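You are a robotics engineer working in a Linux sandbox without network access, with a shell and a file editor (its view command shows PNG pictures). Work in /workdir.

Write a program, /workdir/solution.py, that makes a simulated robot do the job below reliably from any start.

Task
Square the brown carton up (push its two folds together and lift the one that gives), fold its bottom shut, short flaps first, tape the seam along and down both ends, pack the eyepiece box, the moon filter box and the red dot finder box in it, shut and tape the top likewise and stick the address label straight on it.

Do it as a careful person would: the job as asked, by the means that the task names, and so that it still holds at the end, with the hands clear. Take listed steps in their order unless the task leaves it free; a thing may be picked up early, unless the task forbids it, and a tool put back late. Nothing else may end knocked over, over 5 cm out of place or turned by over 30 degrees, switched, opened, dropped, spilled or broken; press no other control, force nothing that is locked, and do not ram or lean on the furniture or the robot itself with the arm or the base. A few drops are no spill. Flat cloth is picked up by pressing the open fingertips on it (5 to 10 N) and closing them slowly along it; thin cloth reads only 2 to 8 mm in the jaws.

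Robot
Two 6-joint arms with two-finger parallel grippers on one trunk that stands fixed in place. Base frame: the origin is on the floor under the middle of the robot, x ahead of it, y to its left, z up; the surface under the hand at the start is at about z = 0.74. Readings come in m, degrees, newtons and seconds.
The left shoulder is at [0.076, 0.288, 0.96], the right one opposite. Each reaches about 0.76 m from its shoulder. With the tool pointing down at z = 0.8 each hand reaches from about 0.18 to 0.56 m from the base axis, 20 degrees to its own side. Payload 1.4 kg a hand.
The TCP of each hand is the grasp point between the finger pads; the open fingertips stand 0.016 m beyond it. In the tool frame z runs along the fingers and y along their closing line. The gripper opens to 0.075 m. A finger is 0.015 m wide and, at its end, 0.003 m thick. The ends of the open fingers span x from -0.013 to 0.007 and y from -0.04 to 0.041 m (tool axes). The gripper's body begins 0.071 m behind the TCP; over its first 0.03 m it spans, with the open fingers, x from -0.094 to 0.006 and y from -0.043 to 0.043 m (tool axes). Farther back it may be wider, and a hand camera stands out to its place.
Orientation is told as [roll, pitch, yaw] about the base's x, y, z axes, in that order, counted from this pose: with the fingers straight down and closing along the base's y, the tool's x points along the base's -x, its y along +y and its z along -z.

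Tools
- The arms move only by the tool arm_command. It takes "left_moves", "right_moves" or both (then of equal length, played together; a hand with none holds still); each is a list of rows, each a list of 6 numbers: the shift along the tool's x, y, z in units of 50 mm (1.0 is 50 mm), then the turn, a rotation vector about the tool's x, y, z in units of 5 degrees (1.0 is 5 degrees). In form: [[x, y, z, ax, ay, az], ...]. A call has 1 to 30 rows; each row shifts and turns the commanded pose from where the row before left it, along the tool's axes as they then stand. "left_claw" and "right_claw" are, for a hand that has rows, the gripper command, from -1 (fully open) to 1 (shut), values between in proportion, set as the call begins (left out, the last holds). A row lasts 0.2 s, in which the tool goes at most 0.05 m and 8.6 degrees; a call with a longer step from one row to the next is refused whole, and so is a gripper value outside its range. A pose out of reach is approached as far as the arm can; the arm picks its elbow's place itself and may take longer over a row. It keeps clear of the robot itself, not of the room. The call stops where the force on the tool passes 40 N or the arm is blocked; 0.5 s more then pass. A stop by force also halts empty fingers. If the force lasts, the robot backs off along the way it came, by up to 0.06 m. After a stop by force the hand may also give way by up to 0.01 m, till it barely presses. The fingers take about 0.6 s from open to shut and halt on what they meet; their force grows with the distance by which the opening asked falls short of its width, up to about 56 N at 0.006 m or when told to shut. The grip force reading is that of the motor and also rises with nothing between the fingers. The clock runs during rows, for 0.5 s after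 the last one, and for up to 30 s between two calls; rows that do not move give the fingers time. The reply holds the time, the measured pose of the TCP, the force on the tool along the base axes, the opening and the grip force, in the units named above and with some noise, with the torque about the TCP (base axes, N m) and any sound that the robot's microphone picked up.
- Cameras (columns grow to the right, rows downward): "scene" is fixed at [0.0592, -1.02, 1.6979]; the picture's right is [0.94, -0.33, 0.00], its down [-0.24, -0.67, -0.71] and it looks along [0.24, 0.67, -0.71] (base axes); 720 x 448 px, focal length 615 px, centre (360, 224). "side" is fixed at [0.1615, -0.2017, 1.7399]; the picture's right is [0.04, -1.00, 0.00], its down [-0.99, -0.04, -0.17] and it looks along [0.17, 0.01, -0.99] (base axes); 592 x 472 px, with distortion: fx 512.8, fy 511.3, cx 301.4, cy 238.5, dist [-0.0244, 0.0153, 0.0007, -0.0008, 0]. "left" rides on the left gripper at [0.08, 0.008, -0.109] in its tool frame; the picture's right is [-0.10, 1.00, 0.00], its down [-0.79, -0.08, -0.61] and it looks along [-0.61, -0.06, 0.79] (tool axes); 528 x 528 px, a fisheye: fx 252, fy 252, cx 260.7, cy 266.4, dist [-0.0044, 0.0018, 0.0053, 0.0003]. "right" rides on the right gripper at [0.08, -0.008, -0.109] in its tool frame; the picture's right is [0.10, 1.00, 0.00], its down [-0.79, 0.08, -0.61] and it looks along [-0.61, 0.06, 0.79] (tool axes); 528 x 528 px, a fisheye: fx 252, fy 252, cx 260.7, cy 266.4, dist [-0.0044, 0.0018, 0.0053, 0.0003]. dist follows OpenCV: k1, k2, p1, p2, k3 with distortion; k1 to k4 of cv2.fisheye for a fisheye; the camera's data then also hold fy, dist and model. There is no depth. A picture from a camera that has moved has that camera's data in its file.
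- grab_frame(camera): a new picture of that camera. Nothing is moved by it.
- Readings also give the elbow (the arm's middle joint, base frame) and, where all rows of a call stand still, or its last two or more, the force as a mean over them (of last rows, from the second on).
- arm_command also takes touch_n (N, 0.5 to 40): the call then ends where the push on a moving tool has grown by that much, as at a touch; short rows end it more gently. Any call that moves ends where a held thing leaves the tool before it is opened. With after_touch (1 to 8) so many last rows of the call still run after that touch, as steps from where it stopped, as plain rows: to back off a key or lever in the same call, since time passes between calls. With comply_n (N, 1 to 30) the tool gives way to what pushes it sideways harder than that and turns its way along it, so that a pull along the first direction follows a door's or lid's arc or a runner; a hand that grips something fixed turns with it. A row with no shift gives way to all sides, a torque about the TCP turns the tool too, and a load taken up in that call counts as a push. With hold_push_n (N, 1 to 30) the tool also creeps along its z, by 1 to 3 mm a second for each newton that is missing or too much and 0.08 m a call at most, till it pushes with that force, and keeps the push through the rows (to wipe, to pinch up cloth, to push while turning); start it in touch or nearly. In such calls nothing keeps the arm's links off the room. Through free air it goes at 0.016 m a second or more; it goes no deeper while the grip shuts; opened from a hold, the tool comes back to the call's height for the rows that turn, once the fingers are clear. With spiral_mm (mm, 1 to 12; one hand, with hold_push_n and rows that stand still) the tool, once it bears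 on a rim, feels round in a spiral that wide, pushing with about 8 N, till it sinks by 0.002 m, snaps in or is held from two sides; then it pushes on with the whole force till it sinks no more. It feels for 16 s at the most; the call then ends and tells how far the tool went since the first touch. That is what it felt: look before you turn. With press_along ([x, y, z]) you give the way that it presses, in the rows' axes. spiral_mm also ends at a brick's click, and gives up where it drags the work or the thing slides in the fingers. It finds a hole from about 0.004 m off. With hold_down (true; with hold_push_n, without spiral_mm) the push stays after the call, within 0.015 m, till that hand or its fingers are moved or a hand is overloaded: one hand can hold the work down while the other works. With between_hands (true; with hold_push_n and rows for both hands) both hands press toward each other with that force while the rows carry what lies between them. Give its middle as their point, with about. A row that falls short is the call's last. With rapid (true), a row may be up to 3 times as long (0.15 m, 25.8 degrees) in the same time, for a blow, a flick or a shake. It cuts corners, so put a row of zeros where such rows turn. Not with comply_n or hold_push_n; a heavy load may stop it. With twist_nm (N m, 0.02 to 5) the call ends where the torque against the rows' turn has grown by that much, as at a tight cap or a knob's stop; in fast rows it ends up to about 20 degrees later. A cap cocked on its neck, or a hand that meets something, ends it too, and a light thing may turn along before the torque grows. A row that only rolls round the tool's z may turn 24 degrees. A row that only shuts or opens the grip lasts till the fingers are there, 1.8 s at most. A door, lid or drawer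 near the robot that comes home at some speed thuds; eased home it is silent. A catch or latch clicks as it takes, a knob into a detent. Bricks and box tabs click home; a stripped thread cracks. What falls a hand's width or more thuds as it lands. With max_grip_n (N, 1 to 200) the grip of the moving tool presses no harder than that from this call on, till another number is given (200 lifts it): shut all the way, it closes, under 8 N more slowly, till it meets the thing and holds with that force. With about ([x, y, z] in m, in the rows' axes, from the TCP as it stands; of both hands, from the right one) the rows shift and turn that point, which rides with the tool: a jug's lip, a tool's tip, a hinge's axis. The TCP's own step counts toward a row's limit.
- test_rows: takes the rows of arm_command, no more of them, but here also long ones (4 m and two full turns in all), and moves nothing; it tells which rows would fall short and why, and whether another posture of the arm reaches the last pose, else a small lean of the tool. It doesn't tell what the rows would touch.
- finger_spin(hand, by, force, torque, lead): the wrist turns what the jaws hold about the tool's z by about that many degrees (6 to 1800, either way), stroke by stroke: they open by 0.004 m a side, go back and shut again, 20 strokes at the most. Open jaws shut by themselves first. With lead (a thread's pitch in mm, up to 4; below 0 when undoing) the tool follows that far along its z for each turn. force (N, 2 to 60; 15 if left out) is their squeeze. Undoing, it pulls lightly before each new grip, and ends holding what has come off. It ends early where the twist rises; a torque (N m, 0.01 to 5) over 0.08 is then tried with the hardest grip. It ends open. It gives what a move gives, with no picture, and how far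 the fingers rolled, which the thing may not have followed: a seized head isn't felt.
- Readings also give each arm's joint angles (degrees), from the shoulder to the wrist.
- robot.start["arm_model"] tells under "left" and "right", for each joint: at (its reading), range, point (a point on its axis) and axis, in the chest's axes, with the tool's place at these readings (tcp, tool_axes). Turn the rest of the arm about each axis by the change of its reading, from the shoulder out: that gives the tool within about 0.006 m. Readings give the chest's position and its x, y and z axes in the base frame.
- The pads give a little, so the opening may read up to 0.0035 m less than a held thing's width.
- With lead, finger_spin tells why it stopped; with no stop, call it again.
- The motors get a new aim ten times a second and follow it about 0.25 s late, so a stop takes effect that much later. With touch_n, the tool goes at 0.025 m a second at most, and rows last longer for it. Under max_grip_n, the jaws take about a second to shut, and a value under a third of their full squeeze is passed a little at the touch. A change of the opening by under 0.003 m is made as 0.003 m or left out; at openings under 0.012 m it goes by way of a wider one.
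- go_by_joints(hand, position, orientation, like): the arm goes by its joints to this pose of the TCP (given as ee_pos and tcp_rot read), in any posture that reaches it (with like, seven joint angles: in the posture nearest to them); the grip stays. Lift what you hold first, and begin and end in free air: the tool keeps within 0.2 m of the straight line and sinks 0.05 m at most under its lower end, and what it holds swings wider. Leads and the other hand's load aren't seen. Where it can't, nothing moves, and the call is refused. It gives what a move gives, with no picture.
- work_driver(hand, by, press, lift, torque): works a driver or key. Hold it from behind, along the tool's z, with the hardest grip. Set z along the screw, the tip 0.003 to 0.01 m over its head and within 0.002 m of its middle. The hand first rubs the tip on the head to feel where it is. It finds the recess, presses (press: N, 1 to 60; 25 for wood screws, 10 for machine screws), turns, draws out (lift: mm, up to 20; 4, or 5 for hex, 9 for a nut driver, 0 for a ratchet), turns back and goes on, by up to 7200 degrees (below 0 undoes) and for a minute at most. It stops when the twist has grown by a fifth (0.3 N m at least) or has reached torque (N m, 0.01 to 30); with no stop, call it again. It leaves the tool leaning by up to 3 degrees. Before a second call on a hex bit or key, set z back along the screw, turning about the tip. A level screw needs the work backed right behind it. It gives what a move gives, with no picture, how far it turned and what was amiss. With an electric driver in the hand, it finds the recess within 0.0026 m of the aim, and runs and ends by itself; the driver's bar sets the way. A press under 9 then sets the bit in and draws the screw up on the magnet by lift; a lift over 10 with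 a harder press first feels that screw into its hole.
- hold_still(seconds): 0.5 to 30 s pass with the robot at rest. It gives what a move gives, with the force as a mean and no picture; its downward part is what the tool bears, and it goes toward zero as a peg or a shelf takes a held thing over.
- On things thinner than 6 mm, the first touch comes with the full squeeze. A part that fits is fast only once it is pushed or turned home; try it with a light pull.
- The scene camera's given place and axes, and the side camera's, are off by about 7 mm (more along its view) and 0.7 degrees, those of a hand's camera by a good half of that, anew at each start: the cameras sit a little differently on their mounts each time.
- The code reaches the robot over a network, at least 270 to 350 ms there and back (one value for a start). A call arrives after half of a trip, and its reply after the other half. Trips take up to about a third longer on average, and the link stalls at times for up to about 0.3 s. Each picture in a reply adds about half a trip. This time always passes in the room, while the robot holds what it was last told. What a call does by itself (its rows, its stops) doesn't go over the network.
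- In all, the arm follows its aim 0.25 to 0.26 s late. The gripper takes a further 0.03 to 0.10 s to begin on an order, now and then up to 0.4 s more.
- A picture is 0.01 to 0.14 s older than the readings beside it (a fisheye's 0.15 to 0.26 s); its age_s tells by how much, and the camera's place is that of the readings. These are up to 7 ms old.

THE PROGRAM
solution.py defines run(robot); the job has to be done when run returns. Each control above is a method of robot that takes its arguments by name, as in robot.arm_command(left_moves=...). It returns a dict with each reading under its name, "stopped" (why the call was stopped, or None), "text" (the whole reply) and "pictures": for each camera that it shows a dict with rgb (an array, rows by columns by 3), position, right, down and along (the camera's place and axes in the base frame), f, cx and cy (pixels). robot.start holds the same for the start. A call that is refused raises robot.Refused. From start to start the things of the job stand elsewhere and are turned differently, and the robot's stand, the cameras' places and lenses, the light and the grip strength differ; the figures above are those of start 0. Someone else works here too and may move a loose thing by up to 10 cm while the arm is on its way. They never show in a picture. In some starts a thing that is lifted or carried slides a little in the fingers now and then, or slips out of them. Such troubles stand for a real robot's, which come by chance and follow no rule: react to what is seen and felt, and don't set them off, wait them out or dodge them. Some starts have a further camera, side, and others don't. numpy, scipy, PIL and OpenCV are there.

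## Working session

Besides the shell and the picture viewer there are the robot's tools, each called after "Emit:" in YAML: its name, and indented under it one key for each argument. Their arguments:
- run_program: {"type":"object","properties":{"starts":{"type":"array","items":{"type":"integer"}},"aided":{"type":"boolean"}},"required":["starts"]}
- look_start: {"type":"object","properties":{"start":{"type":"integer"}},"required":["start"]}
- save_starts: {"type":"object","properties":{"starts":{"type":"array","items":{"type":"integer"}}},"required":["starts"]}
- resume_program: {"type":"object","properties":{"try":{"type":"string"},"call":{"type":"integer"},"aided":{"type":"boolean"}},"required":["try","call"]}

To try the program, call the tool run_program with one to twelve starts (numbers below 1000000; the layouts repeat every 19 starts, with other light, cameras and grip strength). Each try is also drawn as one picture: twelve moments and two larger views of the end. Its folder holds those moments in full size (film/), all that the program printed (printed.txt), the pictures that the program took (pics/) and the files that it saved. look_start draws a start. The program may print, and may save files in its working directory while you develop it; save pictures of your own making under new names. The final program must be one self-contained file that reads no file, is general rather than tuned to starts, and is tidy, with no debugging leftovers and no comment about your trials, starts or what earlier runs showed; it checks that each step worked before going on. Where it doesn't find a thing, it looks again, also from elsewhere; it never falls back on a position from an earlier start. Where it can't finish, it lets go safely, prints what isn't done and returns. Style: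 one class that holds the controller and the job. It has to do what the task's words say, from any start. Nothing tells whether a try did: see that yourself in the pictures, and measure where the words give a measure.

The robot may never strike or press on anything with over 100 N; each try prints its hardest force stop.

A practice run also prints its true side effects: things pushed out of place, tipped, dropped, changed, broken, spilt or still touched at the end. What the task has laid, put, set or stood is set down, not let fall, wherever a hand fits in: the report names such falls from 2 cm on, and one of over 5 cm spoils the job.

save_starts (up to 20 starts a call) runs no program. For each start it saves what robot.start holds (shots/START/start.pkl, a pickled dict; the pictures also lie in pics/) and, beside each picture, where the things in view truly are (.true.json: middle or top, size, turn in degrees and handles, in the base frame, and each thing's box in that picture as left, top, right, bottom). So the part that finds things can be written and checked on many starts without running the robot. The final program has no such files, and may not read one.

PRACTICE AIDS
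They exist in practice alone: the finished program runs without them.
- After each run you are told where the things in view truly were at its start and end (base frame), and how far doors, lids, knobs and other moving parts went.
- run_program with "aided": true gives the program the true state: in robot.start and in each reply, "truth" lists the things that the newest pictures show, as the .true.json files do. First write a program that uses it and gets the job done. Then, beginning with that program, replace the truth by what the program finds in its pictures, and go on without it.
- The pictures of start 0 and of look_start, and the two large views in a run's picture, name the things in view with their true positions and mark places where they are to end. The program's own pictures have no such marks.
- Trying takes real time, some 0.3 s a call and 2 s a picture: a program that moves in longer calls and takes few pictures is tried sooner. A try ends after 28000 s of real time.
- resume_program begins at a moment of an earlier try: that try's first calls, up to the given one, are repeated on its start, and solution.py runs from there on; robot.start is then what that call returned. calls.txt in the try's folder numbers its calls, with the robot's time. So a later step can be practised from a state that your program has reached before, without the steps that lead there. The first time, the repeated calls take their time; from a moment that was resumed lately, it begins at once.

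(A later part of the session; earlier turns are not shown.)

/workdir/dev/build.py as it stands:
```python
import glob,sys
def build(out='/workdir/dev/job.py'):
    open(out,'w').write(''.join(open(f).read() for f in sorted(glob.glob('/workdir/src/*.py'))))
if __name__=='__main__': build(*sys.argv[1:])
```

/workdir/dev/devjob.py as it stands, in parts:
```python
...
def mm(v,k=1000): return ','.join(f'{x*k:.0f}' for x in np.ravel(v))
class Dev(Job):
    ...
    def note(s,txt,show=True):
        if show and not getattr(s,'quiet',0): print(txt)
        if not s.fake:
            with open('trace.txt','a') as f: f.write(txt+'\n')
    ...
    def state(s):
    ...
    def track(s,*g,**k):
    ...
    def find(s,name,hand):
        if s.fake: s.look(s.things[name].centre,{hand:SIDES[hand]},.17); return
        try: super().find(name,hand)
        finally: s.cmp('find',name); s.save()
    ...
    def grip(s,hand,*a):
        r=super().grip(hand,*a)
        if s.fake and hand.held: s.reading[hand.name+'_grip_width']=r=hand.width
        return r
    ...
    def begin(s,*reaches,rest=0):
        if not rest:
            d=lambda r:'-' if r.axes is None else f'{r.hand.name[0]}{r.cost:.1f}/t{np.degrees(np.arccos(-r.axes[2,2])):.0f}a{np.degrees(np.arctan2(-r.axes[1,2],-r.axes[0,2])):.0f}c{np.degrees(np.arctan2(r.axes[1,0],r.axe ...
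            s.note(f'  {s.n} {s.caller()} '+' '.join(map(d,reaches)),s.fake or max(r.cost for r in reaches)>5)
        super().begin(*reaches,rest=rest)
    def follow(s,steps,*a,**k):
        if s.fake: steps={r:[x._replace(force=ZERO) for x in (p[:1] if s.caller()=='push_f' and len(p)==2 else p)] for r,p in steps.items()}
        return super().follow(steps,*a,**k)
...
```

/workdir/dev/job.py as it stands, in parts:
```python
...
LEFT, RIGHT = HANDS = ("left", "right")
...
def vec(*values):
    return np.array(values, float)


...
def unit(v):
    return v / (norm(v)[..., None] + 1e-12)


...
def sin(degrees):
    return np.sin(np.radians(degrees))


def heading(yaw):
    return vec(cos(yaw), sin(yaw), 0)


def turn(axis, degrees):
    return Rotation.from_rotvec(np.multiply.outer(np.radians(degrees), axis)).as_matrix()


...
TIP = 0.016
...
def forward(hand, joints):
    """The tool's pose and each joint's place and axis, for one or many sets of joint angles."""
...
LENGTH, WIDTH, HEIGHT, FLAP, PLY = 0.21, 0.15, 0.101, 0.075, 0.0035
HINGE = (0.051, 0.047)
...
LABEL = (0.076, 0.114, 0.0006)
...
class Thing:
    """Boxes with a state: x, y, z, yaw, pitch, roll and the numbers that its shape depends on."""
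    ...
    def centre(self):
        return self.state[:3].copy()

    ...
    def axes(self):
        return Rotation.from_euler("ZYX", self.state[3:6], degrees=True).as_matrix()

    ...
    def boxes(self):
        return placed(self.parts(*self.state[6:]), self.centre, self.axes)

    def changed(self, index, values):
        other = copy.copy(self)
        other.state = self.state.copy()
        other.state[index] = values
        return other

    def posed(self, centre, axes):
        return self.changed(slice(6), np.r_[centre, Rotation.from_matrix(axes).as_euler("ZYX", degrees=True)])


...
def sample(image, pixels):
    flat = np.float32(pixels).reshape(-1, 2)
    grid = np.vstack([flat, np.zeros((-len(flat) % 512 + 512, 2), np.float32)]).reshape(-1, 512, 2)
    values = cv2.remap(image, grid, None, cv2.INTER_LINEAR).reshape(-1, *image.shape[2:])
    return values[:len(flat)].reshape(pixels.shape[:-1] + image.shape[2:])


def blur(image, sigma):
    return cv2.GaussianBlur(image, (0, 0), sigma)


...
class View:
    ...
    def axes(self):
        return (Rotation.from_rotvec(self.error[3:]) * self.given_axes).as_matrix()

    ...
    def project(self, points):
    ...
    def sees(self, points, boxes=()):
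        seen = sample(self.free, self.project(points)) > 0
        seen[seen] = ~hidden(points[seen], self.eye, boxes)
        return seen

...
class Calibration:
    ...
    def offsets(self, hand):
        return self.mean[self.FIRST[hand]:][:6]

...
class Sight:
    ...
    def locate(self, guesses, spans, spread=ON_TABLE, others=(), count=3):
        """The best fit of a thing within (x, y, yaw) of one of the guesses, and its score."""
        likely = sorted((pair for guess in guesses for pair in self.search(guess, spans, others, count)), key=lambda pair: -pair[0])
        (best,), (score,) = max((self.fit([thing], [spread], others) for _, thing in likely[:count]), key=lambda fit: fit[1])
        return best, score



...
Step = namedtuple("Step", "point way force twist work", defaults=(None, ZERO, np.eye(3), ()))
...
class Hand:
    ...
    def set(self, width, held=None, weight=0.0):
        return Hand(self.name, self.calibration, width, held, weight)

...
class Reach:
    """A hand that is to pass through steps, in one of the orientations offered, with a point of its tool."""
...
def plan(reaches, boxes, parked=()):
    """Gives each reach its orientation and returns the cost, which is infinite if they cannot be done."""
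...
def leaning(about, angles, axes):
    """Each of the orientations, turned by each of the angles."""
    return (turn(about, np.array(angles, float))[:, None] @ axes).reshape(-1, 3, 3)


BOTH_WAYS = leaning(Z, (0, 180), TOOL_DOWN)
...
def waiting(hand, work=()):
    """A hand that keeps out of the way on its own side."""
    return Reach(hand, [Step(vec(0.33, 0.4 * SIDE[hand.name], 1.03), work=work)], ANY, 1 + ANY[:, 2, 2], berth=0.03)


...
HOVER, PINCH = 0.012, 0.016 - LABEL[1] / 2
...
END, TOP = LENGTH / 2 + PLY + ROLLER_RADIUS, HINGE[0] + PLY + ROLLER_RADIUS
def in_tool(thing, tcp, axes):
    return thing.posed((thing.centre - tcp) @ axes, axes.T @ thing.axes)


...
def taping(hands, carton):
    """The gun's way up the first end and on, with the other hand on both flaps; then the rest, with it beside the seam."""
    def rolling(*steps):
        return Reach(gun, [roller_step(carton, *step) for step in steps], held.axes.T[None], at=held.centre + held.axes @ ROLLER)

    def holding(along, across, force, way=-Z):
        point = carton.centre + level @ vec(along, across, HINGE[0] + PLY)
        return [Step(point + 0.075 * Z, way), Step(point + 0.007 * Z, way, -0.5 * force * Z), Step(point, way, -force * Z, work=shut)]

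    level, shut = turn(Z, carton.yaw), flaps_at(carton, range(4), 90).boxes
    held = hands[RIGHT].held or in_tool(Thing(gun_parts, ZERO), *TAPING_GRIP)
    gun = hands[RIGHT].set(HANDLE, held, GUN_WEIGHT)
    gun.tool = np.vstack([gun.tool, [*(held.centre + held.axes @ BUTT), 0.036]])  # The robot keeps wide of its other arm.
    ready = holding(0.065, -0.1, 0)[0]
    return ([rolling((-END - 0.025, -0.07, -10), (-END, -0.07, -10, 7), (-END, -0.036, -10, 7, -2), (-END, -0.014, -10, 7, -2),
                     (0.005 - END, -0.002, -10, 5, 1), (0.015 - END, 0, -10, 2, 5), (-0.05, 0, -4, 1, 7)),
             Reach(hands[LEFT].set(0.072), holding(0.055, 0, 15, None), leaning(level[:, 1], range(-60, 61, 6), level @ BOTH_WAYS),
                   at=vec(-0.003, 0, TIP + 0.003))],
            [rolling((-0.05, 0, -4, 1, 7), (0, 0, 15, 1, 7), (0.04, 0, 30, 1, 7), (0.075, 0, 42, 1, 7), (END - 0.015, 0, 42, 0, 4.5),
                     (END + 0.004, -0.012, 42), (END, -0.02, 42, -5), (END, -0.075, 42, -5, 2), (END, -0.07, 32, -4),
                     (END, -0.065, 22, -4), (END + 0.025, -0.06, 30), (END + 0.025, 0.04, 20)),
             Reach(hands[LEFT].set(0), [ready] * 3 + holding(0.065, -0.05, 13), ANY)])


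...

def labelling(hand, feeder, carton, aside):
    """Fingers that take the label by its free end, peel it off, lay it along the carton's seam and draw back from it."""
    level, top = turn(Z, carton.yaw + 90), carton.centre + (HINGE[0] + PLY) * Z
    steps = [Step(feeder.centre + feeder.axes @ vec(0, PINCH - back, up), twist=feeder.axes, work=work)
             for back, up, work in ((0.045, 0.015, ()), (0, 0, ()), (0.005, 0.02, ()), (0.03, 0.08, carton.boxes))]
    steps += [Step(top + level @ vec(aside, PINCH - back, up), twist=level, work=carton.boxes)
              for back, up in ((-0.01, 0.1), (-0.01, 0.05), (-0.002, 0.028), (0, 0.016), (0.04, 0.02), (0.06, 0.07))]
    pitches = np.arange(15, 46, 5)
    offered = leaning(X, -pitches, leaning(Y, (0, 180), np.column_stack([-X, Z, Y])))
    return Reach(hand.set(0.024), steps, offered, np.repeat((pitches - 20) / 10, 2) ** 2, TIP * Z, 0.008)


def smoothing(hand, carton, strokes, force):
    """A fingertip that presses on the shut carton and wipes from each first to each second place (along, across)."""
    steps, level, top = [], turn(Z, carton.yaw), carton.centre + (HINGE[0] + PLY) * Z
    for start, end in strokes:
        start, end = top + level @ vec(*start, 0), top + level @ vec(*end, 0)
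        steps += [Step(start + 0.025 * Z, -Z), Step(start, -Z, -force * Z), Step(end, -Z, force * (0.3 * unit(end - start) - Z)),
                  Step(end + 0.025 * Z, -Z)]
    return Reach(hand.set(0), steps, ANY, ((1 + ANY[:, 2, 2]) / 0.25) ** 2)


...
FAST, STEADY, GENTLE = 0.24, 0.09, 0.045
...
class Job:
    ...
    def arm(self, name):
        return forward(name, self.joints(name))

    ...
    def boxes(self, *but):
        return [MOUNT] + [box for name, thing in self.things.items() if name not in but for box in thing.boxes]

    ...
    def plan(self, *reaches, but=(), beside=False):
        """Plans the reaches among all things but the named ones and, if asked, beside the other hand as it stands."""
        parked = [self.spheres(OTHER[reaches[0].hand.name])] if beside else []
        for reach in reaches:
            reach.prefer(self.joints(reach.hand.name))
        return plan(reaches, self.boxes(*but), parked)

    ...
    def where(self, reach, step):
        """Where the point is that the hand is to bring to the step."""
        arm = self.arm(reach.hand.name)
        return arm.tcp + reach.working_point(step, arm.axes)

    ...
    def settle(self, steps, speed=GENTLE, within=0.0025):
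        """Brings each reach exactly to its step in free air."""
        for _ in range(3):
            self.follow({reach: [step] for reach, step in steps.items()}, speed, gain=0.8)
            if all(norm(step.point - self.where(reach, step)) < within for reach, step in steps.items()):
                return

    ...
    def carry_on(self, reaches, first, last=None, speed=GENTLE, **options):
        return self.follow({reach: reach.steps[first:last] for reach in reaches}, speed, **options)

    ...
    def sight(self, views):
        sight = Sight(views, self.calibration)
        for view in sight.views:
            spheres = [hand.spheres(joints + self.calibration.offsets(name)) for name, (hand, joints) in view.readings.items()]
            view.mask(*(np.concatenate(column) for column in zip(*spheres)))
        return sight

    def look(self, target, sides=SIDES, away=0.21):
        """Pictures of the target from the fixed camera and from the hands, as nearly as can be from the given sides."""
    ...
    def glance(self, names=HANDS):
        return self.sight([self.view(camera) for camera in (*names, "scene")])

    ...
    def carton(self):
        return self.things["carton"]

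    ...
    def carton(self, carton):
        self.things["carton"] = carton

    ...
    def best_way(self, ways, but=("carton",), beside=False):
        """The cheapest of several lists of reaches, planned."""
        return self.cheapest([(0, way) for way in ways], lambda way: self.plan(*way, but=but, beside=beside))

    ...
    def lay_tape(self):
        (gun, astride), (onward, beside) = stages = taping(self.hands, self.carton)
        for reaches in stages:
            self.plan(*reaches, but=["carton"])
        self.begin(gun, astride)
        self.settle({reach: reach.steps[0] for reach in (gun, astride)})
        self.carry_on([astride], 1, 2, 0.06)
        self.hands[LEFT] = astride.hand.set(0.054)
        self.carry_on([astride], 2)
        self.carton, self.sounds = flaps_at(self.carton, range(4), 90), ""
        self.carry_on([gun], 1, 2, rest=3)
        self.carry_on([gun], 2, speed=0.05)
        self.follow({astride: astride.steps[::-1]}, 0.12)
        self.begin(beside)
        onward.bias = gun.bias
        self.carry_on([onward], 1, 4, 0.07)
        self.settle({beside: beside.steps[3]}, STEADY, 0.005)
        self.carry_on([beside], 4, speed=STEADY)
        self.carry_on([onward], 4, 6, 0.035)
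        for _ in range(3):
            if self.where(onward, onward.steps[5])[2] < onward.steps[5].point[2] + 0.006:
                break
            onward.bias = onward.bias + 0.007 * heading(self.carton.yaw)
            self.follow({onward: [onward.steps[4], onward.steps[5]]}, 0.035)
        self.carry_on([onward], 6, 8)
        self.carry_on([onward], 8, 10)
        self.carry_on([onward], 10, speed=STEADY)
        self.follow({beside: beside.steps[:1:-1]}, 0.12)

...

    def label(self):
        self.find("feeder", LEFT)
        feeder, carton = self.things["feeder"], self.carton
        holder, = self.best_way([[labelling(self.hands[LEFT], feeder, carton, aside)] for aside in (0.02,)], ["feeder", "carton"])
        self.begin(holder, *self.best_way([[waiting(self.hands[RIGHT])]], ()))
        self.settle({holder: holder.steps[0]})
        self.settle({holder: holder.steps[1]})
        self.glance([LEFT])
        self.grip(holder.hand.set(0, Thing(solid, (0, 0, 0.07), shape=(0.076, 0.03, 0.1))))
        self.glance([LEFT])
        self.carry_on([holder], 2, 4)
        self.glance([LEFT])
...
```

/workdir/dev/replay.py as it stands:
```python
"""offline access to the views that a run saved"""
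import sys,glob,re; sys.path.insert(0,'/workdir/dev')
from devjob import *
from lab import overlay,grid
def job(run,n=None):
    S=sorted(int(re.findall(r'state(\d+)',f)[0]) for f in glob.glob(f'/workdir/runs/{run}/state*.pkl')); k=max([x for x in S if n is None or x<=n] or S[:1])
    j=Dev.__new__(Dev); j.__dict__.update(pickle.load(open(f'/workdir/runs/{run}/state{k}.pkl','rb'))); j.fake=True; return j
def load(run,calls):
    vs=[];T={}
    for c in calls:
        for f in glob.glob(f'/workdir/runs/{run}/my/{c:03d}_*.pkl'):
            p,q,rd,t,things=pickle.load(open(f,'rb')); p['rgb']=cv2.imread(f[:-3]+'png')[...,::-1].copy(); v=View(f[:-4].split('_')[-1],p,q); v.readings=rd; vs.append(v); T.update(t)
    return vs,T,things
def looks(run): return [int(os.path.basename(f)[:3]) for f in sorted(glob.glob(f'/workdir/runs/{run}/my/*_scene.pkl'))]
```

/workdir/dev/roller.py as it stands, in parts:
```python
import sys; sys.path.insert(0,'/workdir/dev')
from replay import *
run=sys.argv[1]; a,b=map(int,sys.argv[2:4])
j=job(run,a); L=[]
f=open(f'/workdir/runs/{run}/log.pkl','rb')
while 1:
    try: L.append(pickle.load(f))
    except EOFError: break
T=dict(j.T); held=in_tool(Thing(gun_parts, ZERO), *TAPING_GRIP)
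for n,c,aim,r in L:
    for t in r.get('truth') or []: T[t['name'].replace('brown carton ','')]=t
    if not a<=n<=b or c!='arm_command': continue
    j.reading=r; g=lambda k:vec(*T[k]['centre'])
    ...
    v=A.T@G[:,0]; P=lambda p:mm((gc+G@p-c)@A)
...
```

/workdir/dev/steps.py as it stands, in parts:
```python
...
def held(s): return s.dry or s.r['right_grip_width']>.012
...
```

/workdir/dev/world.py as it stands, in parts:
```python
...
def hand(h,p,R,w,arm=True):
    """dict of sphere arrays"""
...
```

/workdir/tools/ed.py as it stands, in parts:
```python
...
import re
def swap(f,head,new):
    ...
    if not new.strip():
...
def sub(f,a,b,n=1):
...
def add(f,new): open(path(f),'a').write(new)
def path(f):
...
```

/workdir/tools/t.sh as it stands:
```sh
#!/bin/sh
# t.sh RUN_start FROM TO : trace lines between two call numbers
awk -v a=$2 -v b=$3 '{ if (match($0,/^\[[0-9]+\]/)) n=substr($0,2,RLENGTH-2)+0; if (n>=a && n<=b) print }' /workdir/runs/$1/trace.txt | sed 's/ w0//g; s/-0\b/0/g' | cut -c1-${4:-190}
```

```bash
cd /workdir; cat > /tmp/e.py <<'E'
import sys; sys.path.insert(0,'/workdir/tools')
from ed import *
sub('e','''                     (END + 0.004, -0.012, 42), (END, -0.02, 42, -5), (END, -0.075, 42, -5, 2), (END, -0.07, 32, -4),''',
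'''                     (END + 0.007, -0.004, 42, 1.5, 1), (END + 0.007, -0.028, 42, 0, 1), (END, -0.028, 42, -5, 1),
                     (END, -0.073, 42, -5, 2), (END, -0.07, 32, -4),''')
sub('g','''        self.carry_on([onward], 4, 6, 0.035)
        for _ in range(3):
            if self.where(onward, onward.steps[5])[2] < onward.steps[5].point[2] + 0.006:
                break
            onward.bias = onward.bias + 0.007 * heading(self.carton.yaw)
            self.follow({onward: [onward.steps[4], onward.steps[5]]}, 0.035)
        self.carry_on([onward], 6, 8)
        self.carry_on([onward], 8, 10)
        self.carry_on([onward], 10, speed=STEADY)
''','''        self.carry_on([onward], 4, 7, 0.035)
        for _ in range(3):
            if self.where(onward, onward.steps[6])[2] < onward.steps[6].point[2] + 0.009:
                break
            onward.bias = onward.bias + 0.007 * heading(self.carton.yaw)
            self.carry_on([onward], 5, 7, 0.035)
        self.carry_on([onward], 7, 9)
        self.carry_on([onward], 9, 11)
        self.carry_on([onward], 11, speed=STEADY)
''')
swap('e','def labelling','''
def label_grips(azimuth, flip, pitches):
    """Orientations, in the label's axes, of jaws that close on its faces."""
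    return turn(Z, azimuth) @ leaning(X, -np.array(pitches), turn(Y, flip) @ np.column_stack([-X, Z, Y]))


def peeling(hand, feeder, azimuth, flip):
    """Fingers that take the label by its free end and peel it off the feeder."""
    way, pitches = heading(90 + azimuth), np.arange(5, 41, 5)
    steps = [Step(feeder.centre + feeder.axes @ (pinch(azimuth) - back * way + up * Z), twist=feeder.axes, work=feeder.boxes[1:])
             for back, up in ((0.04, 0), (0, 0), (0.004, 0.02), (0.025, 0.08))]
    return Reach(hand.set(0.036), steps, label_grips(azimuth, flip, pitches), (pitches / 20) ** 2, TIP * Z, 0.008)


def pinch(azimuth):
    return vec(-0.024 * sin(azimuth) * -1, PINCH, 0)


def labelling(hand, label, azimuth, flip):
    """Fingers that lay the label in this pose, its far end first, and draw back from it."""
    way, pitches = heading(90 + azimuth), np.arange(20, 46, 5)
    steps = [Step(label.centre + label.axes @ (pinch(azimuth) - back * way + up * Z), twist=label.axes)
             for back, up in ((-0.008, 0.1), (-0.008, 0.05), (-0.003, 0.025), (0, 0.006), (0, 0.012), (0.035, 0.014), (0.06, 0.06))]
    return Reach(hand.set(0), steps, label_grips(azimuth, flip, pitches), ((pitches - 20) / 12) ** 2, TIP * Z, 0.008)
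''')
swap('e','def smoothing','''
def pressing(hand, label, places, force):
    """Open fingertips that press on the label at each of the places along it."""
    steps = []
    for along in places:
        point = label.centre + along * label.axes[:, 1]
        steps += [Step(point + 0.018 * Z), Step(point, force=-force * Z), Step(point + 0.018 * Z)]
    offered = leaning(label.axes[:, 0], range(-48, 49, 6), turn(Z, label.yaw + 90) @ BOTH_WAYS)
    return Reach(hand.set(0.04), steps, offered, ((1 + offered[:, 2, 2]) / 0.2) ** 2, vec(-0.003, 0, TIP))
''')
swap('g','def label','''
    def label(self):
        pass
''')
add('dev/devjob.py','''
    def lab(s):
        t=s.T['address label']; a=s.arm(LEFT); s.note(f'   label {mm(t["centre"])} y{t["yaw"]} t{t.get("tilt")} sz{mm(t["size"])} z{mm(t.get("foot_top_z",0))} tip {mm(a.tcp+TIP*a.axes[:,2])} w{s.reading["left_grip_width"]} {s.reading.get("heard","")}')
    def label(s):
        s.begin(*s.best_way([[waiting(s.hands[RIGHT])]],())); s.find('feeder',LEFT); f,c=s.things['feeder'],s.carton
        h,=s.best_way([[peeling(s.hands[LEFT],f,0,fl)] for fl in (0,180)],['feeder']); fl=0 if (f.axes.T@h.steps[0].twist@h.axes)[0,0]<0 else 180
        s.begin(h); s.settle({h:h.steps[0]}); s.glance([LEFT]); s.settle({h:h.steps[1]}); s.lab(); s.glance([LEFT])
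        s.grip(h.hand.set(0,Thing(solid,(0,0,.06),shape=(.076,.03,.1)))); s.lab(); s.glance([LEFT])
        s.carry_on([h],2,3); s.lab(); s.glance([LEFT]); s.carry_on([h],3,4); s.lab(); s.glance([LEFT])
        goal=Thing(solid,c.centre+(HINGE[0]+PLY)*Z+.02*heading(c.yaw+90),c.yaw+90,shape=LABEL); s.note(f'goal {mm(goal.centre)} {goal.yaw}')
        p=labelling(s.hands[LEFT],goal,0,fl); s.plan(p); p.hand=s.hands[LEFT]; s.begin(p); s.settle({p:p.steps[0]}); s.lab()
        s.look(goal.centre,{RIGHT:heading(c.yaw+90)+.25*Z},.2); s.glance([LEFT])
        for i in (1,2,3): s.carry_on([p],i,i+1); s.lab(); s.glance([RIGHT])
        r=pressing(s.hands[RIGHT],goal,(.045,.025,.005),8); s.plan(r,but=['carton'],beside=True); s.begin(r); s.carry_on([r],1,-1); s.lab(); s.glance()
        s.hands[LEFT]=p.hand=p.hand.set(.014); s.carry_on([p],4,5,rest=3); s.lab(); s.glance([LEFT]); s.carry_on([p],5,6); s.lab(); s.glance([LEFT]); s.carry_on([p],6,speed=STEADY)
        s.carry_on([r],-1); s.begin(*s.best_way([[waiting(s.hands[LEFT])]],())); s.look(goal.centre,{RIGHT:heading(c.yaw+90)+.25*Z},.2); s.lab()
        r=pressing(s.hands[RIGHT],goal,(-.015,-.033,-.05),8); s.plan(r,but=['carton'],beside=True); s.begin(r); s.carry_on([r],1); s.lab()
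        s.look(goal.centre,{RIGHT:heading(c.yaw+90)+.25*Z},.2); s.track(c)
''')
E
python /tmp/e.py; python dev/build.py; cat dev/resume.txt
```

```text
064_start4 446
```

Emit:
resume_program:
  try: "064_start4"
  call: 446
  aided: true

```text
start 4: the program ran to its end; ended at 981 s after 113 calls; force stops 0; side effects: none; picture: runs/066_start4/film.png
truly, at the start (base frame, m): brown carton middle [0.44, -0.12, 0.742], turned -90.0 degrees; eyepiece box middle [0.439, 0.325, 0.771], turned -99.0 degrees; brown carton inside top [0.395, -0.12, 0.818], turned -90.0 degrees; moon filter box middle [0.428, 0.256, 0.761], turned -99.0 degrees; red dot finder box middle [0.417, 0.187, 0.769], turned -99.0 degrees; address label middle [0.564, 0.16, 0.815], turned -90.0 degrees; brown carton left bottom flap middle [0.355, -0.09, 0.748], turned to 0.0 degrees (shut 90.0, open 0.0); brown carton front bottom flap middle [0.351, -0.12, 0.742], turned to 0.0 degrees (shut 90.0, open 0.0); goods board middle [0.428, 0.256, 0.744], turned -99.0 degrees; brown carton left wall middle [0.44, -0.09, 0.748], turned to 2.0 degrees (shut 90.0, open 0.0); brown carton back bottom flap middle [0.351, -0.27, 0.751], turned to 0.0 degrees (shut 90.0, open 0.0); brown carton right bottom flap middle [0.355, -0.3, 0.744], turned to -0.0 degrees (shut 90.0, open 0.0); brown carton back wall middle [0.44, -0.27, 0.751], turned to 178.0 degrees (shut 90.0, open 0.0); brown carton left top flap middle [0.525, -0.09, 0.748], turned to 0.0 degrees (shut 90.0, open 0.0); brown carton front top flap middle [0.529, -0.12, 0.742], turned to 0.0 degrees (shut 90.0, open 0.0); brown carton right wall middle [0.44, -0.3, 0.744], turned to 2.0 degrees (shut 90.0, open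 0.0)
truly, at the end (base frame, m): brown carton middle [0.471, -0.011, 0.792], turned -58.0 degrees; eyepiece box middle [0.433, -0.026, 0.765], turned 123.0 degrees; address label middle [0.389, -0.073, 0.845], turned -150.0 degrees; brown carton left top flap middle [0.371, 0.006, 0.838], turned to 91.6 degrees (shut 90.0, open 0.0); brown carton back top flap middle [0.374, -0.075, 0.843], turned to 90.2 degrees (shut 90.0, open 0.0); brown carton left wall middle [0.35, 0.038, 0.793], turned to 88.5 degrees (shut 90.0, open 0.0); brown carton front top flap middle [0.438, -0.031, 0.843], turned to 90.2 degrees (shut 90.0, open 0.0); brown carton right top flap middle [0.442, -0.112, 0.839], turned to 89.9 degrees (shut 90.0, open 0.0); brown carton back wall middle [0.342, -0.095, 0.793], turned to 91.5 degrees (shut 90.0, open 0.0); brown carton left bottom flap middle [0.371, 0.006, 0.746], turned to 89.7 degrees (shut 90.0, open 0.0); brown carton right wall middle [0.462, -0.144, 0.793], turned to 88.5 degrees (shut 90.0, open 0.0); goods board middle [0.428, 0.256, 0.744], turned -99.0 degrees; label feeder middle [0.59, 0.16, 0.777], turned -90.0 degrees; red tape gun middle [0.448, -0.43, 0.769], turned 74.0 degrees; carton leaflet middle [0.74, -0.14, 0.873], turned -90.0 degrees
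truly, parts that move: brown carton left bottom flap turns from 90 (shut) to 0 (open) degrees: 0 at the start, 0 to 89.7 on the way, 89.7 at the end; brown carton front bottom flap turns from 90 (shut) to 0 (open) degrees: 0 at the start, 0 to 89.9 on the way, 89.9 at the end; brown carton left wall turns from 90 (shut) to 0 (open) degrees: 2 at the start, 2 to 88.5 on the way, 88.5 at the end; brown carton back bottom flap turns from 90 (shut) to 0 (open) degrees: 0 at the start, 0 to 89.9 on the way, 89.9 at the end; brown carton right bottom flap turns from 90 (shut) to 0 (open) degrees: -0 at the start, -0 to 89.7 on the way, 89.7 at the end; brown carton back wall turns from 90 (shut) to 0 (open) degrees: 178 at the start, 91.5 to 178 on the way, 91.5 at the end; brown carton left top flap turns from 90 (shut) to 0 (open) degrees: 0 at the start, 0 to 91.8 on the way, 91.6 at the end; brown carton front top flap turns from 90 (shut) to 0 (open) degrees: 0 at the start, 0 to 90.3 on the way, 90.2 at the end
  find 449 gun sc60 at 445,-430,769 y75 err 0,0,0 y1.1
  stayed True 455 gun sc64 at 445,-430,769 y75 err 0,0,0 y1.1
     > heard: snap
     > right hand out of reach, approached as far as the arm can: row 10 (row 10: the arm would meet the other arm; short by 0.018 m and 2.0 degrees)
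  479 put rinf/t9a176c0
  track 490 sc58 at 403,-55,794 y122 err -3,0,2 y-0.5 W92/88 fl 90,90,90,90 {'lB': 90, 'fB': 90, 'bB': 89, 'rB': 90, 'lT': 92, 'fT': 90, 'bT': 90, 'rT': 90} guess 1,0,0 y-0
== 490 tape2 t=882 cpu=3 wall=104
  find 494 feed sc84 at 559,160,815 y-90 err -5,0,0 y0.2
  494 label l8.8/t50a-90c0
   label 564,160,815 y-90.0 t0 sz76,114,0 z814,816 tip 516,162,812 w0.0359 snap
   label 571,159,826 y-90.0 t0 sz76,114,0 z815,836 tip 523,160,830 w0.0 snap
   label 561,162,827 y-90.0 t0 sz76,114,0 z815,839 tip 514,161,833 w0.0 snap
   label 524,162,856 y-90.0 t47 sz76,114,0 z815,896 tip 490,160,891 w0.0 snap
goal 386,-65,849 211.51442247362564
   label 386,-63,909 y-148.0 t51 sz76,114,0 z866,953 tip 367,-38,949 w0.0 snap
   label 391,-73,874 y-148.0 t30 sz76,114,0 z845,903 tip 369,-38,899 w0.0 snap
   label 391,-73,862 y-149.0 t11 sz76,114,0 z845,878 tip 367,-34,874 w0.0 snap
   label 393,-77,857 y-149.0 t2 sz76,114,0 z845,869 tip 369,-37,865 w0.0 snap
   label 391,-77,856 y-150.0 t0 sz76,114,0 z845,868 tip 369,-37,865 w0.0 snap
   label 390,-73,849 y-150.0 t0 sz76,114,0 z845,854 tip 364,-31,860 w0.0141 snap
   label 389,-73,845 y-150.0 t0 sz76,114,0 z845,846 tip 348,-2,861 w0.0141 snap
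   label 389,-73,845 y-150.0 t0 sz76,114,0 z845,846 tip 333,404,1026 w0.0141 snap
   label 389,-73,845 y-150.0 t0 sz76,114,0 z845,846 tip 333,405,1027 w0.0141 snap
  track 559 sc59 at 403,-55,794 y122 err -4,-2,2 y-0.4 W92/88 fl 88,90,88,90 {'lB': 90, 'fB': 90, 'bB': 90, 'rB': 90, 'lT': 92, 'fT': 90, 'bT': 90, 'rT': 90} guess -0,0,0 y0
== 559 label t=979 cpu=6 wall=247
```

```bash
cd /workdir; python dev/roller.py 066_start4 468 480; ls runs/066_start4/my | grep png | tr '\n' ' '; tools/t.sh 066_start4 494 552 150 | grep '^\[\|^  [0-9]'; python - <<'E'
import cv2,glob,numpy as np
fs=[f for f in sorted(glob.glob('/workdir/runs/066_start4/my/*.png')) if int(f.split('/')[-1][:3])>498 and 'scene' not in f][:18]
ims=[]
for f in fs:
    im=cv2.imread(f)[70:350,124:404].copy(); cv2.putText(im,f.split('/')[-1][:-4],(5,16),0,.5,(0,255,255),1); ims.append(im)
while len(ims)%6: ims.append(0*ims[0])
cv2.imwrite('/workdir/v/m.png',np.vstack([np.hstack(ims[i:i+6]) for i in range(0,len(ims),6)]))
E
```

```text
468 roller -38,11,10 blade -63,10,20 reel -107,7,110 butt -95,6,288 tilt -5 F -1,-0,8 snap, rip, rip, rip
469 roller -39,10,10 blade -64,9,20 reel -107,7,110 butt -95,5,288 tilt -5 F -1,-2,8 
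470 roller -39,10,10 blade -64,9,20 reel -107,7,110 butt -95,5,288 tilt -5 F -2,-0,8 
471 roller 79,-1,8 blade 68,-1,32 reel 104,1,127 butt 241,6,241 tilt 41 F -1,1,8 rip, rip, rip, rip
472 roller 80,-2,8 blade 70,-2,32 reel 105,0,127 butt 241,6,241 tilt 41 F -1,1,7 
473 roller 80,-2,8 blade 70,-2,32 reel 105,0,127 butt 241,6,241 tilt 41 F -2,1,6 
474 roller 80,-2,8 blade 70,-2,32 reel 105,0,127 butt 241,6,241 tilt 41 F -1,1,7 
475 roller 132,-0,-24 blade 122,-0,1 reel 157,2,95 butt 295,6,208 tilt 42 F 1,0,1 rip
476 roller 123,2,-70 blade 113,2,-46 reel 150,3,48 butt 288,6,160 tilt 42 F 5,1,2 rip, rip, snap, rip
477 roller 132,-6,-49 blade 114,-6,-29 reel 116,-2,71 butt 207,6,224 tilt 22 F 7,-1,3 snap
478 roller 149,1,2 blade 133,1,22 reel 140,2,123 butt 239,6,271 tilt 25 F 0,1,-1 
479 roller 149,1,2 blade 133,1,22 reel 140,2,123 butt 239,6,271 tilt 25 F 1,0,0 
480 roller -266,12,-16 blade -257,37,-17 reel -294,130,-23 butt -434,240,-33 tilt -95 F 1,1,0 
448_right.png 449_scene.png 454_right.png 455_scene.png 488_left.png 489_right.png 490_scene.png 493_left.png 494_scene.png 498_left.png 499_scene.png 503_left.png 504_scene.png 506_left.png 507_scene.png 509_left.png 510_scene.png 512_left.png 513_scene.png 519_right.png 520_scene.png 521_left.png 522_scene.png 524_right.png 525_scene.png 527_right.png 528_scene.png 530_right.png 531_scene.png 535_left.png 536_right.png 537_scene.png 539_left.png 540_scene.png 542_left.png 543_scene.png 548_right.png 549_scene.png 554_right.png 555_scene.png 557_left.png 558_right.png 559_scene.png [495] 894 travel |l 472,160,834 e9,-4,14 F1,-1,1 w36 |r 327,-403,1032 e-2,-2,-2 F0,1,-1 w56 
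[496] 894 settle |l 472,160,834 e9,-4,14 F0,0,1 w36 |r 327,-403,1032 e-2,-2,-2 F0,0,0 w56 
[497] 896 settle |l 467,160,826 e10,-2,13 F0,0,0 w36 |r 327,-403,1032 e-2,-2,-2 F0,1,0 w56 
[500] 898 settle |l 506,158,830 e5,-3,16 F-2,0,1 w36 |r 327,-403,1032 e-2,-2,-2 F0,0,-2 w56 
[501] 899 settle |l 508,160,827 e7,-4,17 F1,-1,1 w36 |r 327,-403,1032 e-2,-2,-2 F1,1,0 w56 
[502] 900 settle |l 504,162,822 e9,-3,17 F0,-2,0 w36 |r 327,-403,1032 e-2,-2,-2 F1,1,0 w56 
[505] 903 grip |l 510,160,839 e16,-5,34 F-2,1,4 |r 327,-403,1032 e-2,-2,-2 F0,0,-1 w56 held 1,-24,-3 addre=571,159,826,-90,0
[508] 906 label |l 502,161,843 e9,-1,10 F2,-1,-1 |r 327,-403,1033 e-2,-2,-2 F1,0,-1 w56 held -1,-24,-3 addre=561,162,827,-90,0
[511] 909 label |l 477,160,901 e6,-2,9 F2,0,-1 |r 327,-403,1033 e-2,-2,-1 F0,-1,0 w56 held -1,6,5 addre=524,162,856,-90,47
  513 label l3.3/t50a-90c0
[514] 912 travel |l 366,-27,967 e9,-1,8 F3,-1,0 |r 327,-403,1033 e-2,-2,-1 F0,0,0 w56 held -2,12,6 addre=391,-62,916,-148,51
[515] 913 settle |l 366,-27,967 e9,-1,8 F1,0,1 |r 327,-403,1033 e-2,-2,-1 F1,1,0 w56 held -2,12,6 
[516] 914 settle |l 363,-26,962 e6,1,8 F2,-2,0 |r 327,-403,1033 e-2,-2,-1 F0,0,-1 w56 held -2,12,5 addre=388,-61,911,-148,50
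[517] 915 settle |l 361,-28,960 e4,-1,10 F0,0,0 |r 327,-403,1033 e-2,-2,-1 F1,1,0 w56 held -2,12,6 addre=386,-63,909,-148,51
[518] 919 travel |l 360,-28,959 e4,-1,10 F1,0,1 |r 303,-188,990 e2,-2,0 F1,-1,2 w56 held -1,12,5 
[523] 923 label |l 362,-27,909 e4,-3,14 F0,0,0 |r 303,-188,989 e2,-2,0 F0,0,1 w56 held 0,-7,4 addre=391,-73,874,-148,30
[526] 926 label |l 360,-24,884 e5,-4,14 F0,1,1 |r 303,-188,989 e1,-2,0 F0,0,0 w56 held 0,-20,-1 addre=391,-73,862,-149,11
[529] 928 label |l 363,-26,875 e10,-10,23 F-1,1,2 |r 303,-188,989 e1,-2,0 F1,0,0 w56 held 0,-22,-2 addre=393,-77,857,-149,2
  531 label r1.4/t12a-58c122
[532] 932 travel |l 362,-26,875 e9,-10,23 F0,0,2 |r 410,-105,885 e0,-2,3 F-3,-1,0 w40 held 1,-21,-3 
[533] 939 label |l 362,-26,874 e9,-10,23 F0,0,2 |r 388,-72,876 e7,11,40 F2,0,0 w40 held 2,-21,-3 addre=391,-77,857,-150,1
[534] 941 label |l 362,-26,874 e9,-10,23 F1,0,2 |r 387,-77,860 e5,6,25 F-1,-2,7 w40 held 2,-21,-3 
[538] 944 label |l 358,-21,870 e2,-2,3 F0,-1,-1 w14 |r 387,-76,860 e5,7,25 F-1,-1,8 w40 addre=390,-73,849,-150,0
[541] 946 label |l 341,9,871 e5,-3,4 F0,-2,-1 w14 |r 387,-76,860 e5,7,25 F0,-1,9 w40 addre=389,-73,845,-150,0
[544] 949 label |l 325,31,917 e5,-4,7 F1,-1,0 w14 |r 387,-76,860 e5,7,25 F-1,-2,9 w40 
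[545] 951 label |l 325,31,917 e5,-4,7 F1,-1,-2 w14 |r 390,-69,882 e0,-2,-8 F1,0,-1 w40 C=471,-11,792,-58,90
  545 label l1.2/t36a-137c-84
[546] 954 travel |l 326,397,1038 e-2,-5,3 F-1,0,-2 w14 |r 390,-69,882 e1,-2,-8 F1,-1,-1 w40 
[547] 958 travel |l 326,398,1038 e-2,-4,3 F0,0,-2 w14 |r 301,-179,995 e2,1,1 F0,0,0 w40 
  549 label r1.5/t12a-58c122
[550] 962 travel |l 326,398,1039 e-2,-4,4 F0,-1,-1 w14 |r 379,-54,884 e1,-1,3 F-3,-2,0 w40 
[551] 968 label |l 326,398,1039 e-2,-4,4 F0,0,0 w14 |r 362,-23,878 e2,-3,-12 F2,0,0 w40 
[552] 972 label |l 326,398,1039 e-2,-4,4 F0,-1,-1 w14 |r 360,-24,881 e0,-4,-9 F0,0,0 w40 
```

View /workdir/v/m.png

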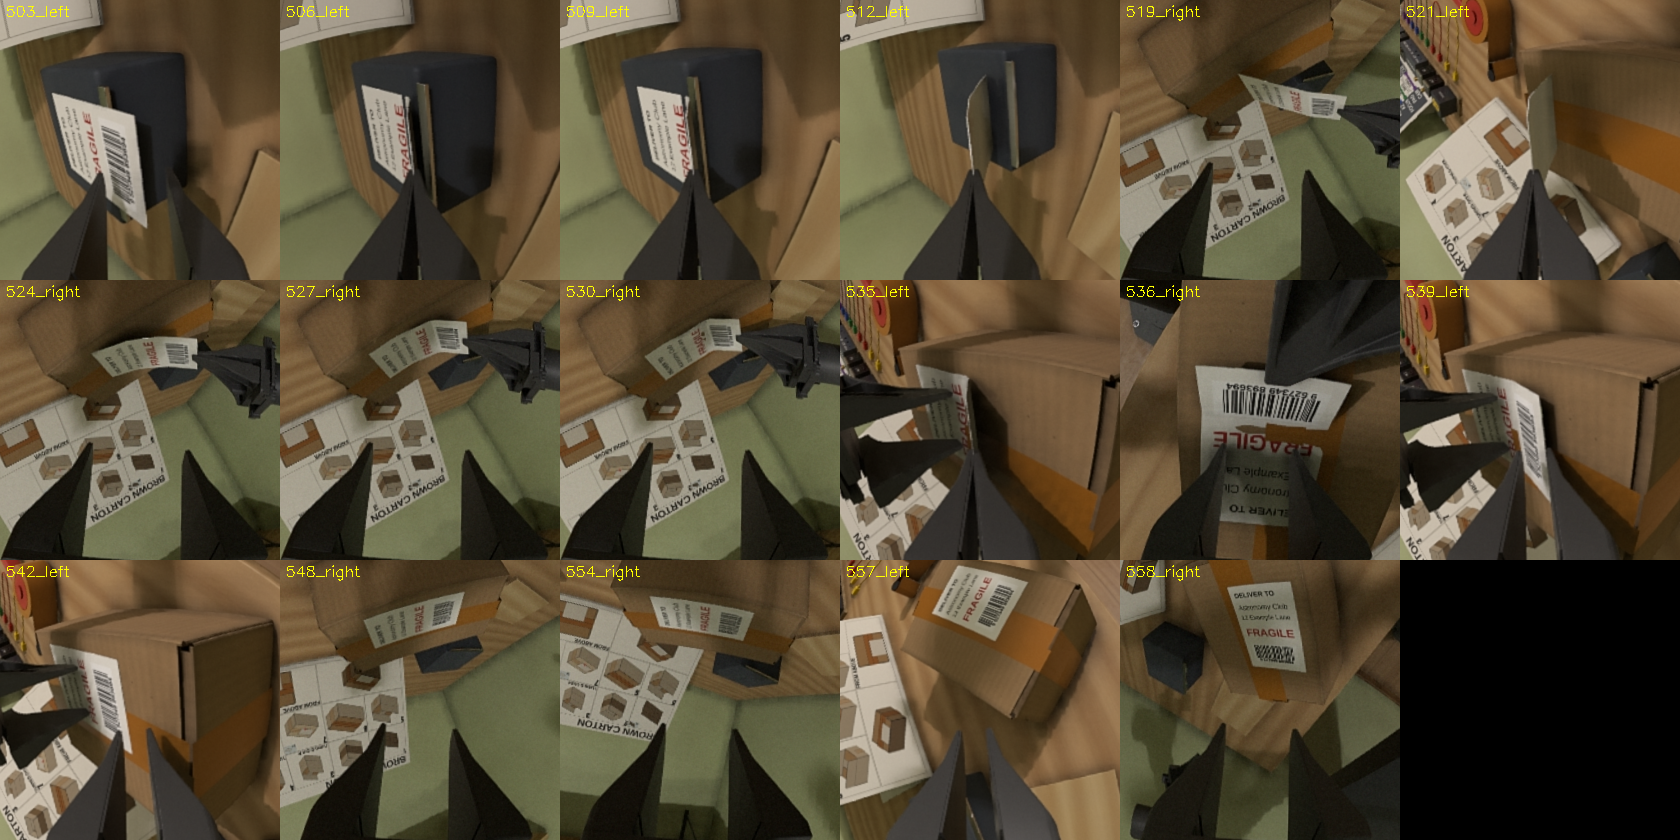

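```bash
cd /workdir
python - <<'E'
import sys; sys.path.insert(0,'/workdir/dev')
from replay import *
j=job('066_start4',559); ims=[]
for n in (519,548):
    vs,T,_=load('066_start4',[n]); v=j.sight(vs).views[0]; c,h,A=j.things['sign'].boxes[0]
    g=c+np.arange(.21,-.21,-.0005)[None,:,None]*A[:,1]+np.arange(.15,-.15,-.0005)[:,None,None]*A[:,2]
    ims.append(sample(v.rgb,v.project(g))[...,::-1])
cv2.imwrite('/workdir/v/m.png',np.hstack(ims))
E
```

```text
(no output)
```

View /workdir/v/m.png

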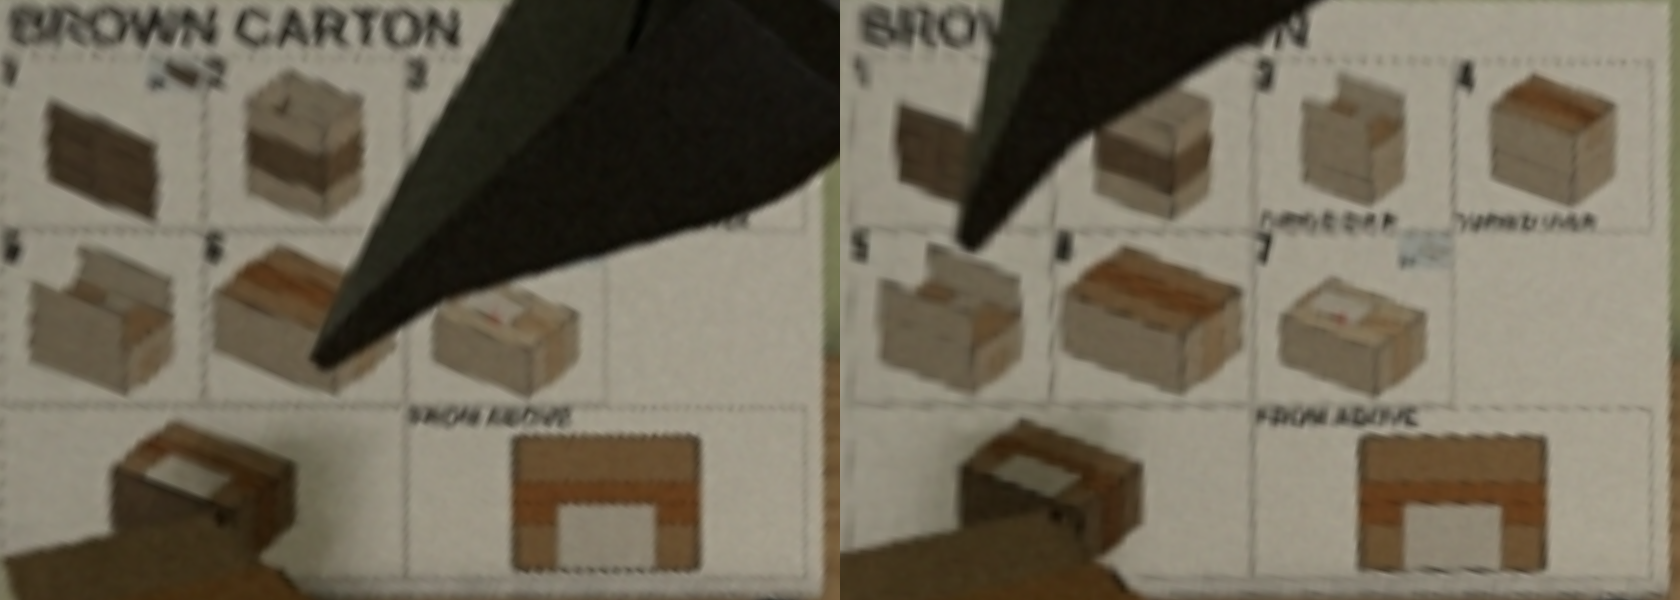

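```bash
cd /workdir; cat > /tmp/t.py <<'E'
import sys; sys.path.insert(0,'/workdir/dev')
from replay import *
j=job('066_start4',490)
vs,T,_=load('066_start4',[519,520])
for v in vs: v.readings[LEFT]=(j.hands[LEFT].set(0),v.readings[LEFT][1])
s=j.sight(vs); a=forward(LEFT,vs[0].readings[LEFT][1]+j.calibration.offsets(LEFT))
G=np.column_stack([-X,Z,Y]); held=in_tool(Thing(solid,ZERO,shape=LABEL,colour='white'),vec(0,PINCH-TIP,0),G)
g=held.posed(a.tcp+a.axes@held.centre,a.axes@held.axes); print(g.state[:6],T['address label'],j.carton.yaw)
for dy in(0,6,-6):
  g2=g.changed(3,g.yaw+dy).changed(5,g.state[5]-8).changed(2,g.centre[2]-.005)
  l,sc=s.locate([g2],(.02,.02,10),(.01,.01,.008,5,3,6),j.boxes('table'),2); print(l.state[:6],sc)
vs,T,_=load('066_start4',[557,558,559]); s=j.sight(vs); c=j.carton
g=Thing(solid,(*(c.centre+.02*heading(c.yaw+90))[:2],.8455),c.yaw+90,shape=LABEL,colour='white')
l,sc=s.locate([g],(.03,.03,20)); (c,l),sc=s.fit([c,l],[ON_TABLE,ON_TABLE]); print(l.state[:4],c.yaw,sc,T['address label']['yaw'],T['brown carton']['yaw'])
LID=.0525
for run,n in(('060_start4',238),('065_start4',491),('066_start4',490),('064_start4',446)):
    j=job(run,n); vs,T,_=load(run,[n-2,n-1,n]); s=j.sight(vs); c=j.carton; o=[]
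    for v in s.views:
        red=np.log((np.float32(v.rgb[...,0])+10)/(np.float32(v.rgb[...,2])+10)); red=blur(red,.7); o=[]
        P=[(a,LID,Z) for a in np.linspace(-.09,.09,5)]+[(e*.1085,LID-d,e*X) for e in(1,-1) for d in(.014,.026,.038)]
        for a,z,nn in P:
            p=c.centre+vec(*[(a,b,z) for b in(-.012,.012,-.046,.046)])@c.axes.T+.001*c.axes@nn
            f=dot(unit(v.eye-p[0]),c.axes@nn); r=sample(red,v.project(p))
            o.append(f'{r[:2].min()-r[2:].mean():.2f}' if f>.15 and v.sees(p).all() else '-')
        print(run,v.name,*o)
E
python /tmp/t.py
```

```text
[   0.384   -0.065    0.923   31.601   -1.125 -140.895] {'name': 'address label', 'centre': [0.385, -0.063, 0.909], 'size': [0.076, 0.114, 0.0], 'yaw': -148.0, 'tilt': 51, 'foot_top_z': [0.865, 0.952]} 121.51442247362566
[   0.386   -0.074    0.916   29.013   -1.253 -150.28 ] 0.5563696841272758
[   0.386   -0.074    0.916   28.437   -1.796 -149.956] 0.5624671492974316
[   0.386   -0.074    0.917   27.942   -2.328 -149.103] 0.5738702167396073
[  0.386  -0.073   0.846 210.11 ] 121.45532972180374 [np.float64(0.5747150427758687), np.float64(0.0)] -150.0 -58.0
060_start4 left 0.60 0.55 0.50 0.51 0.61 0.45 0.41 0.41 - - -
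060_start4 right 0.69 0.63 0.66 0.62 0.67 - - - - - -
060_start4 scene 0.47 0.43 0.44 0.49 0.66 - - - 0.54 0.55 0.55
065_start4 left 0.50 0.62 0.64 0.56 0.42 -0.01 -0.01 0.15 - - -
065_start4 right 0.60 0.69 0.69 0.69 0.67 - - - 0.29 0.27 0.25
065_start4 scene 0.51 0.63 0.67 0.66 0.65 - - - 0.62 0.55 0.59
066_start4 left 0.48 0.59 0.63 0.58 0.45 0.27 0.25 0.23 - - -
066_start4 right 0.62 0.69 0.69 0.70 0.70 - - - 0.26 0.21 0.17
066_start4 scene 0.50 0.63 0.67 0.67 0.66 - - - 0.58 0.60 0.57
064_start4 left -0.11 -0.07 -0.14 -0.10 -0.06 -0.01 0.01 0.08 - - -
064_start4 right -0.04 -0.04 0.05 0.03 0.07 - - - -0.00 -0.00 0.09
064_start4 scene 0.03 -0.10 -0.63 -0.03 -0.01 - - - -0.01 -0.01 0.01
```

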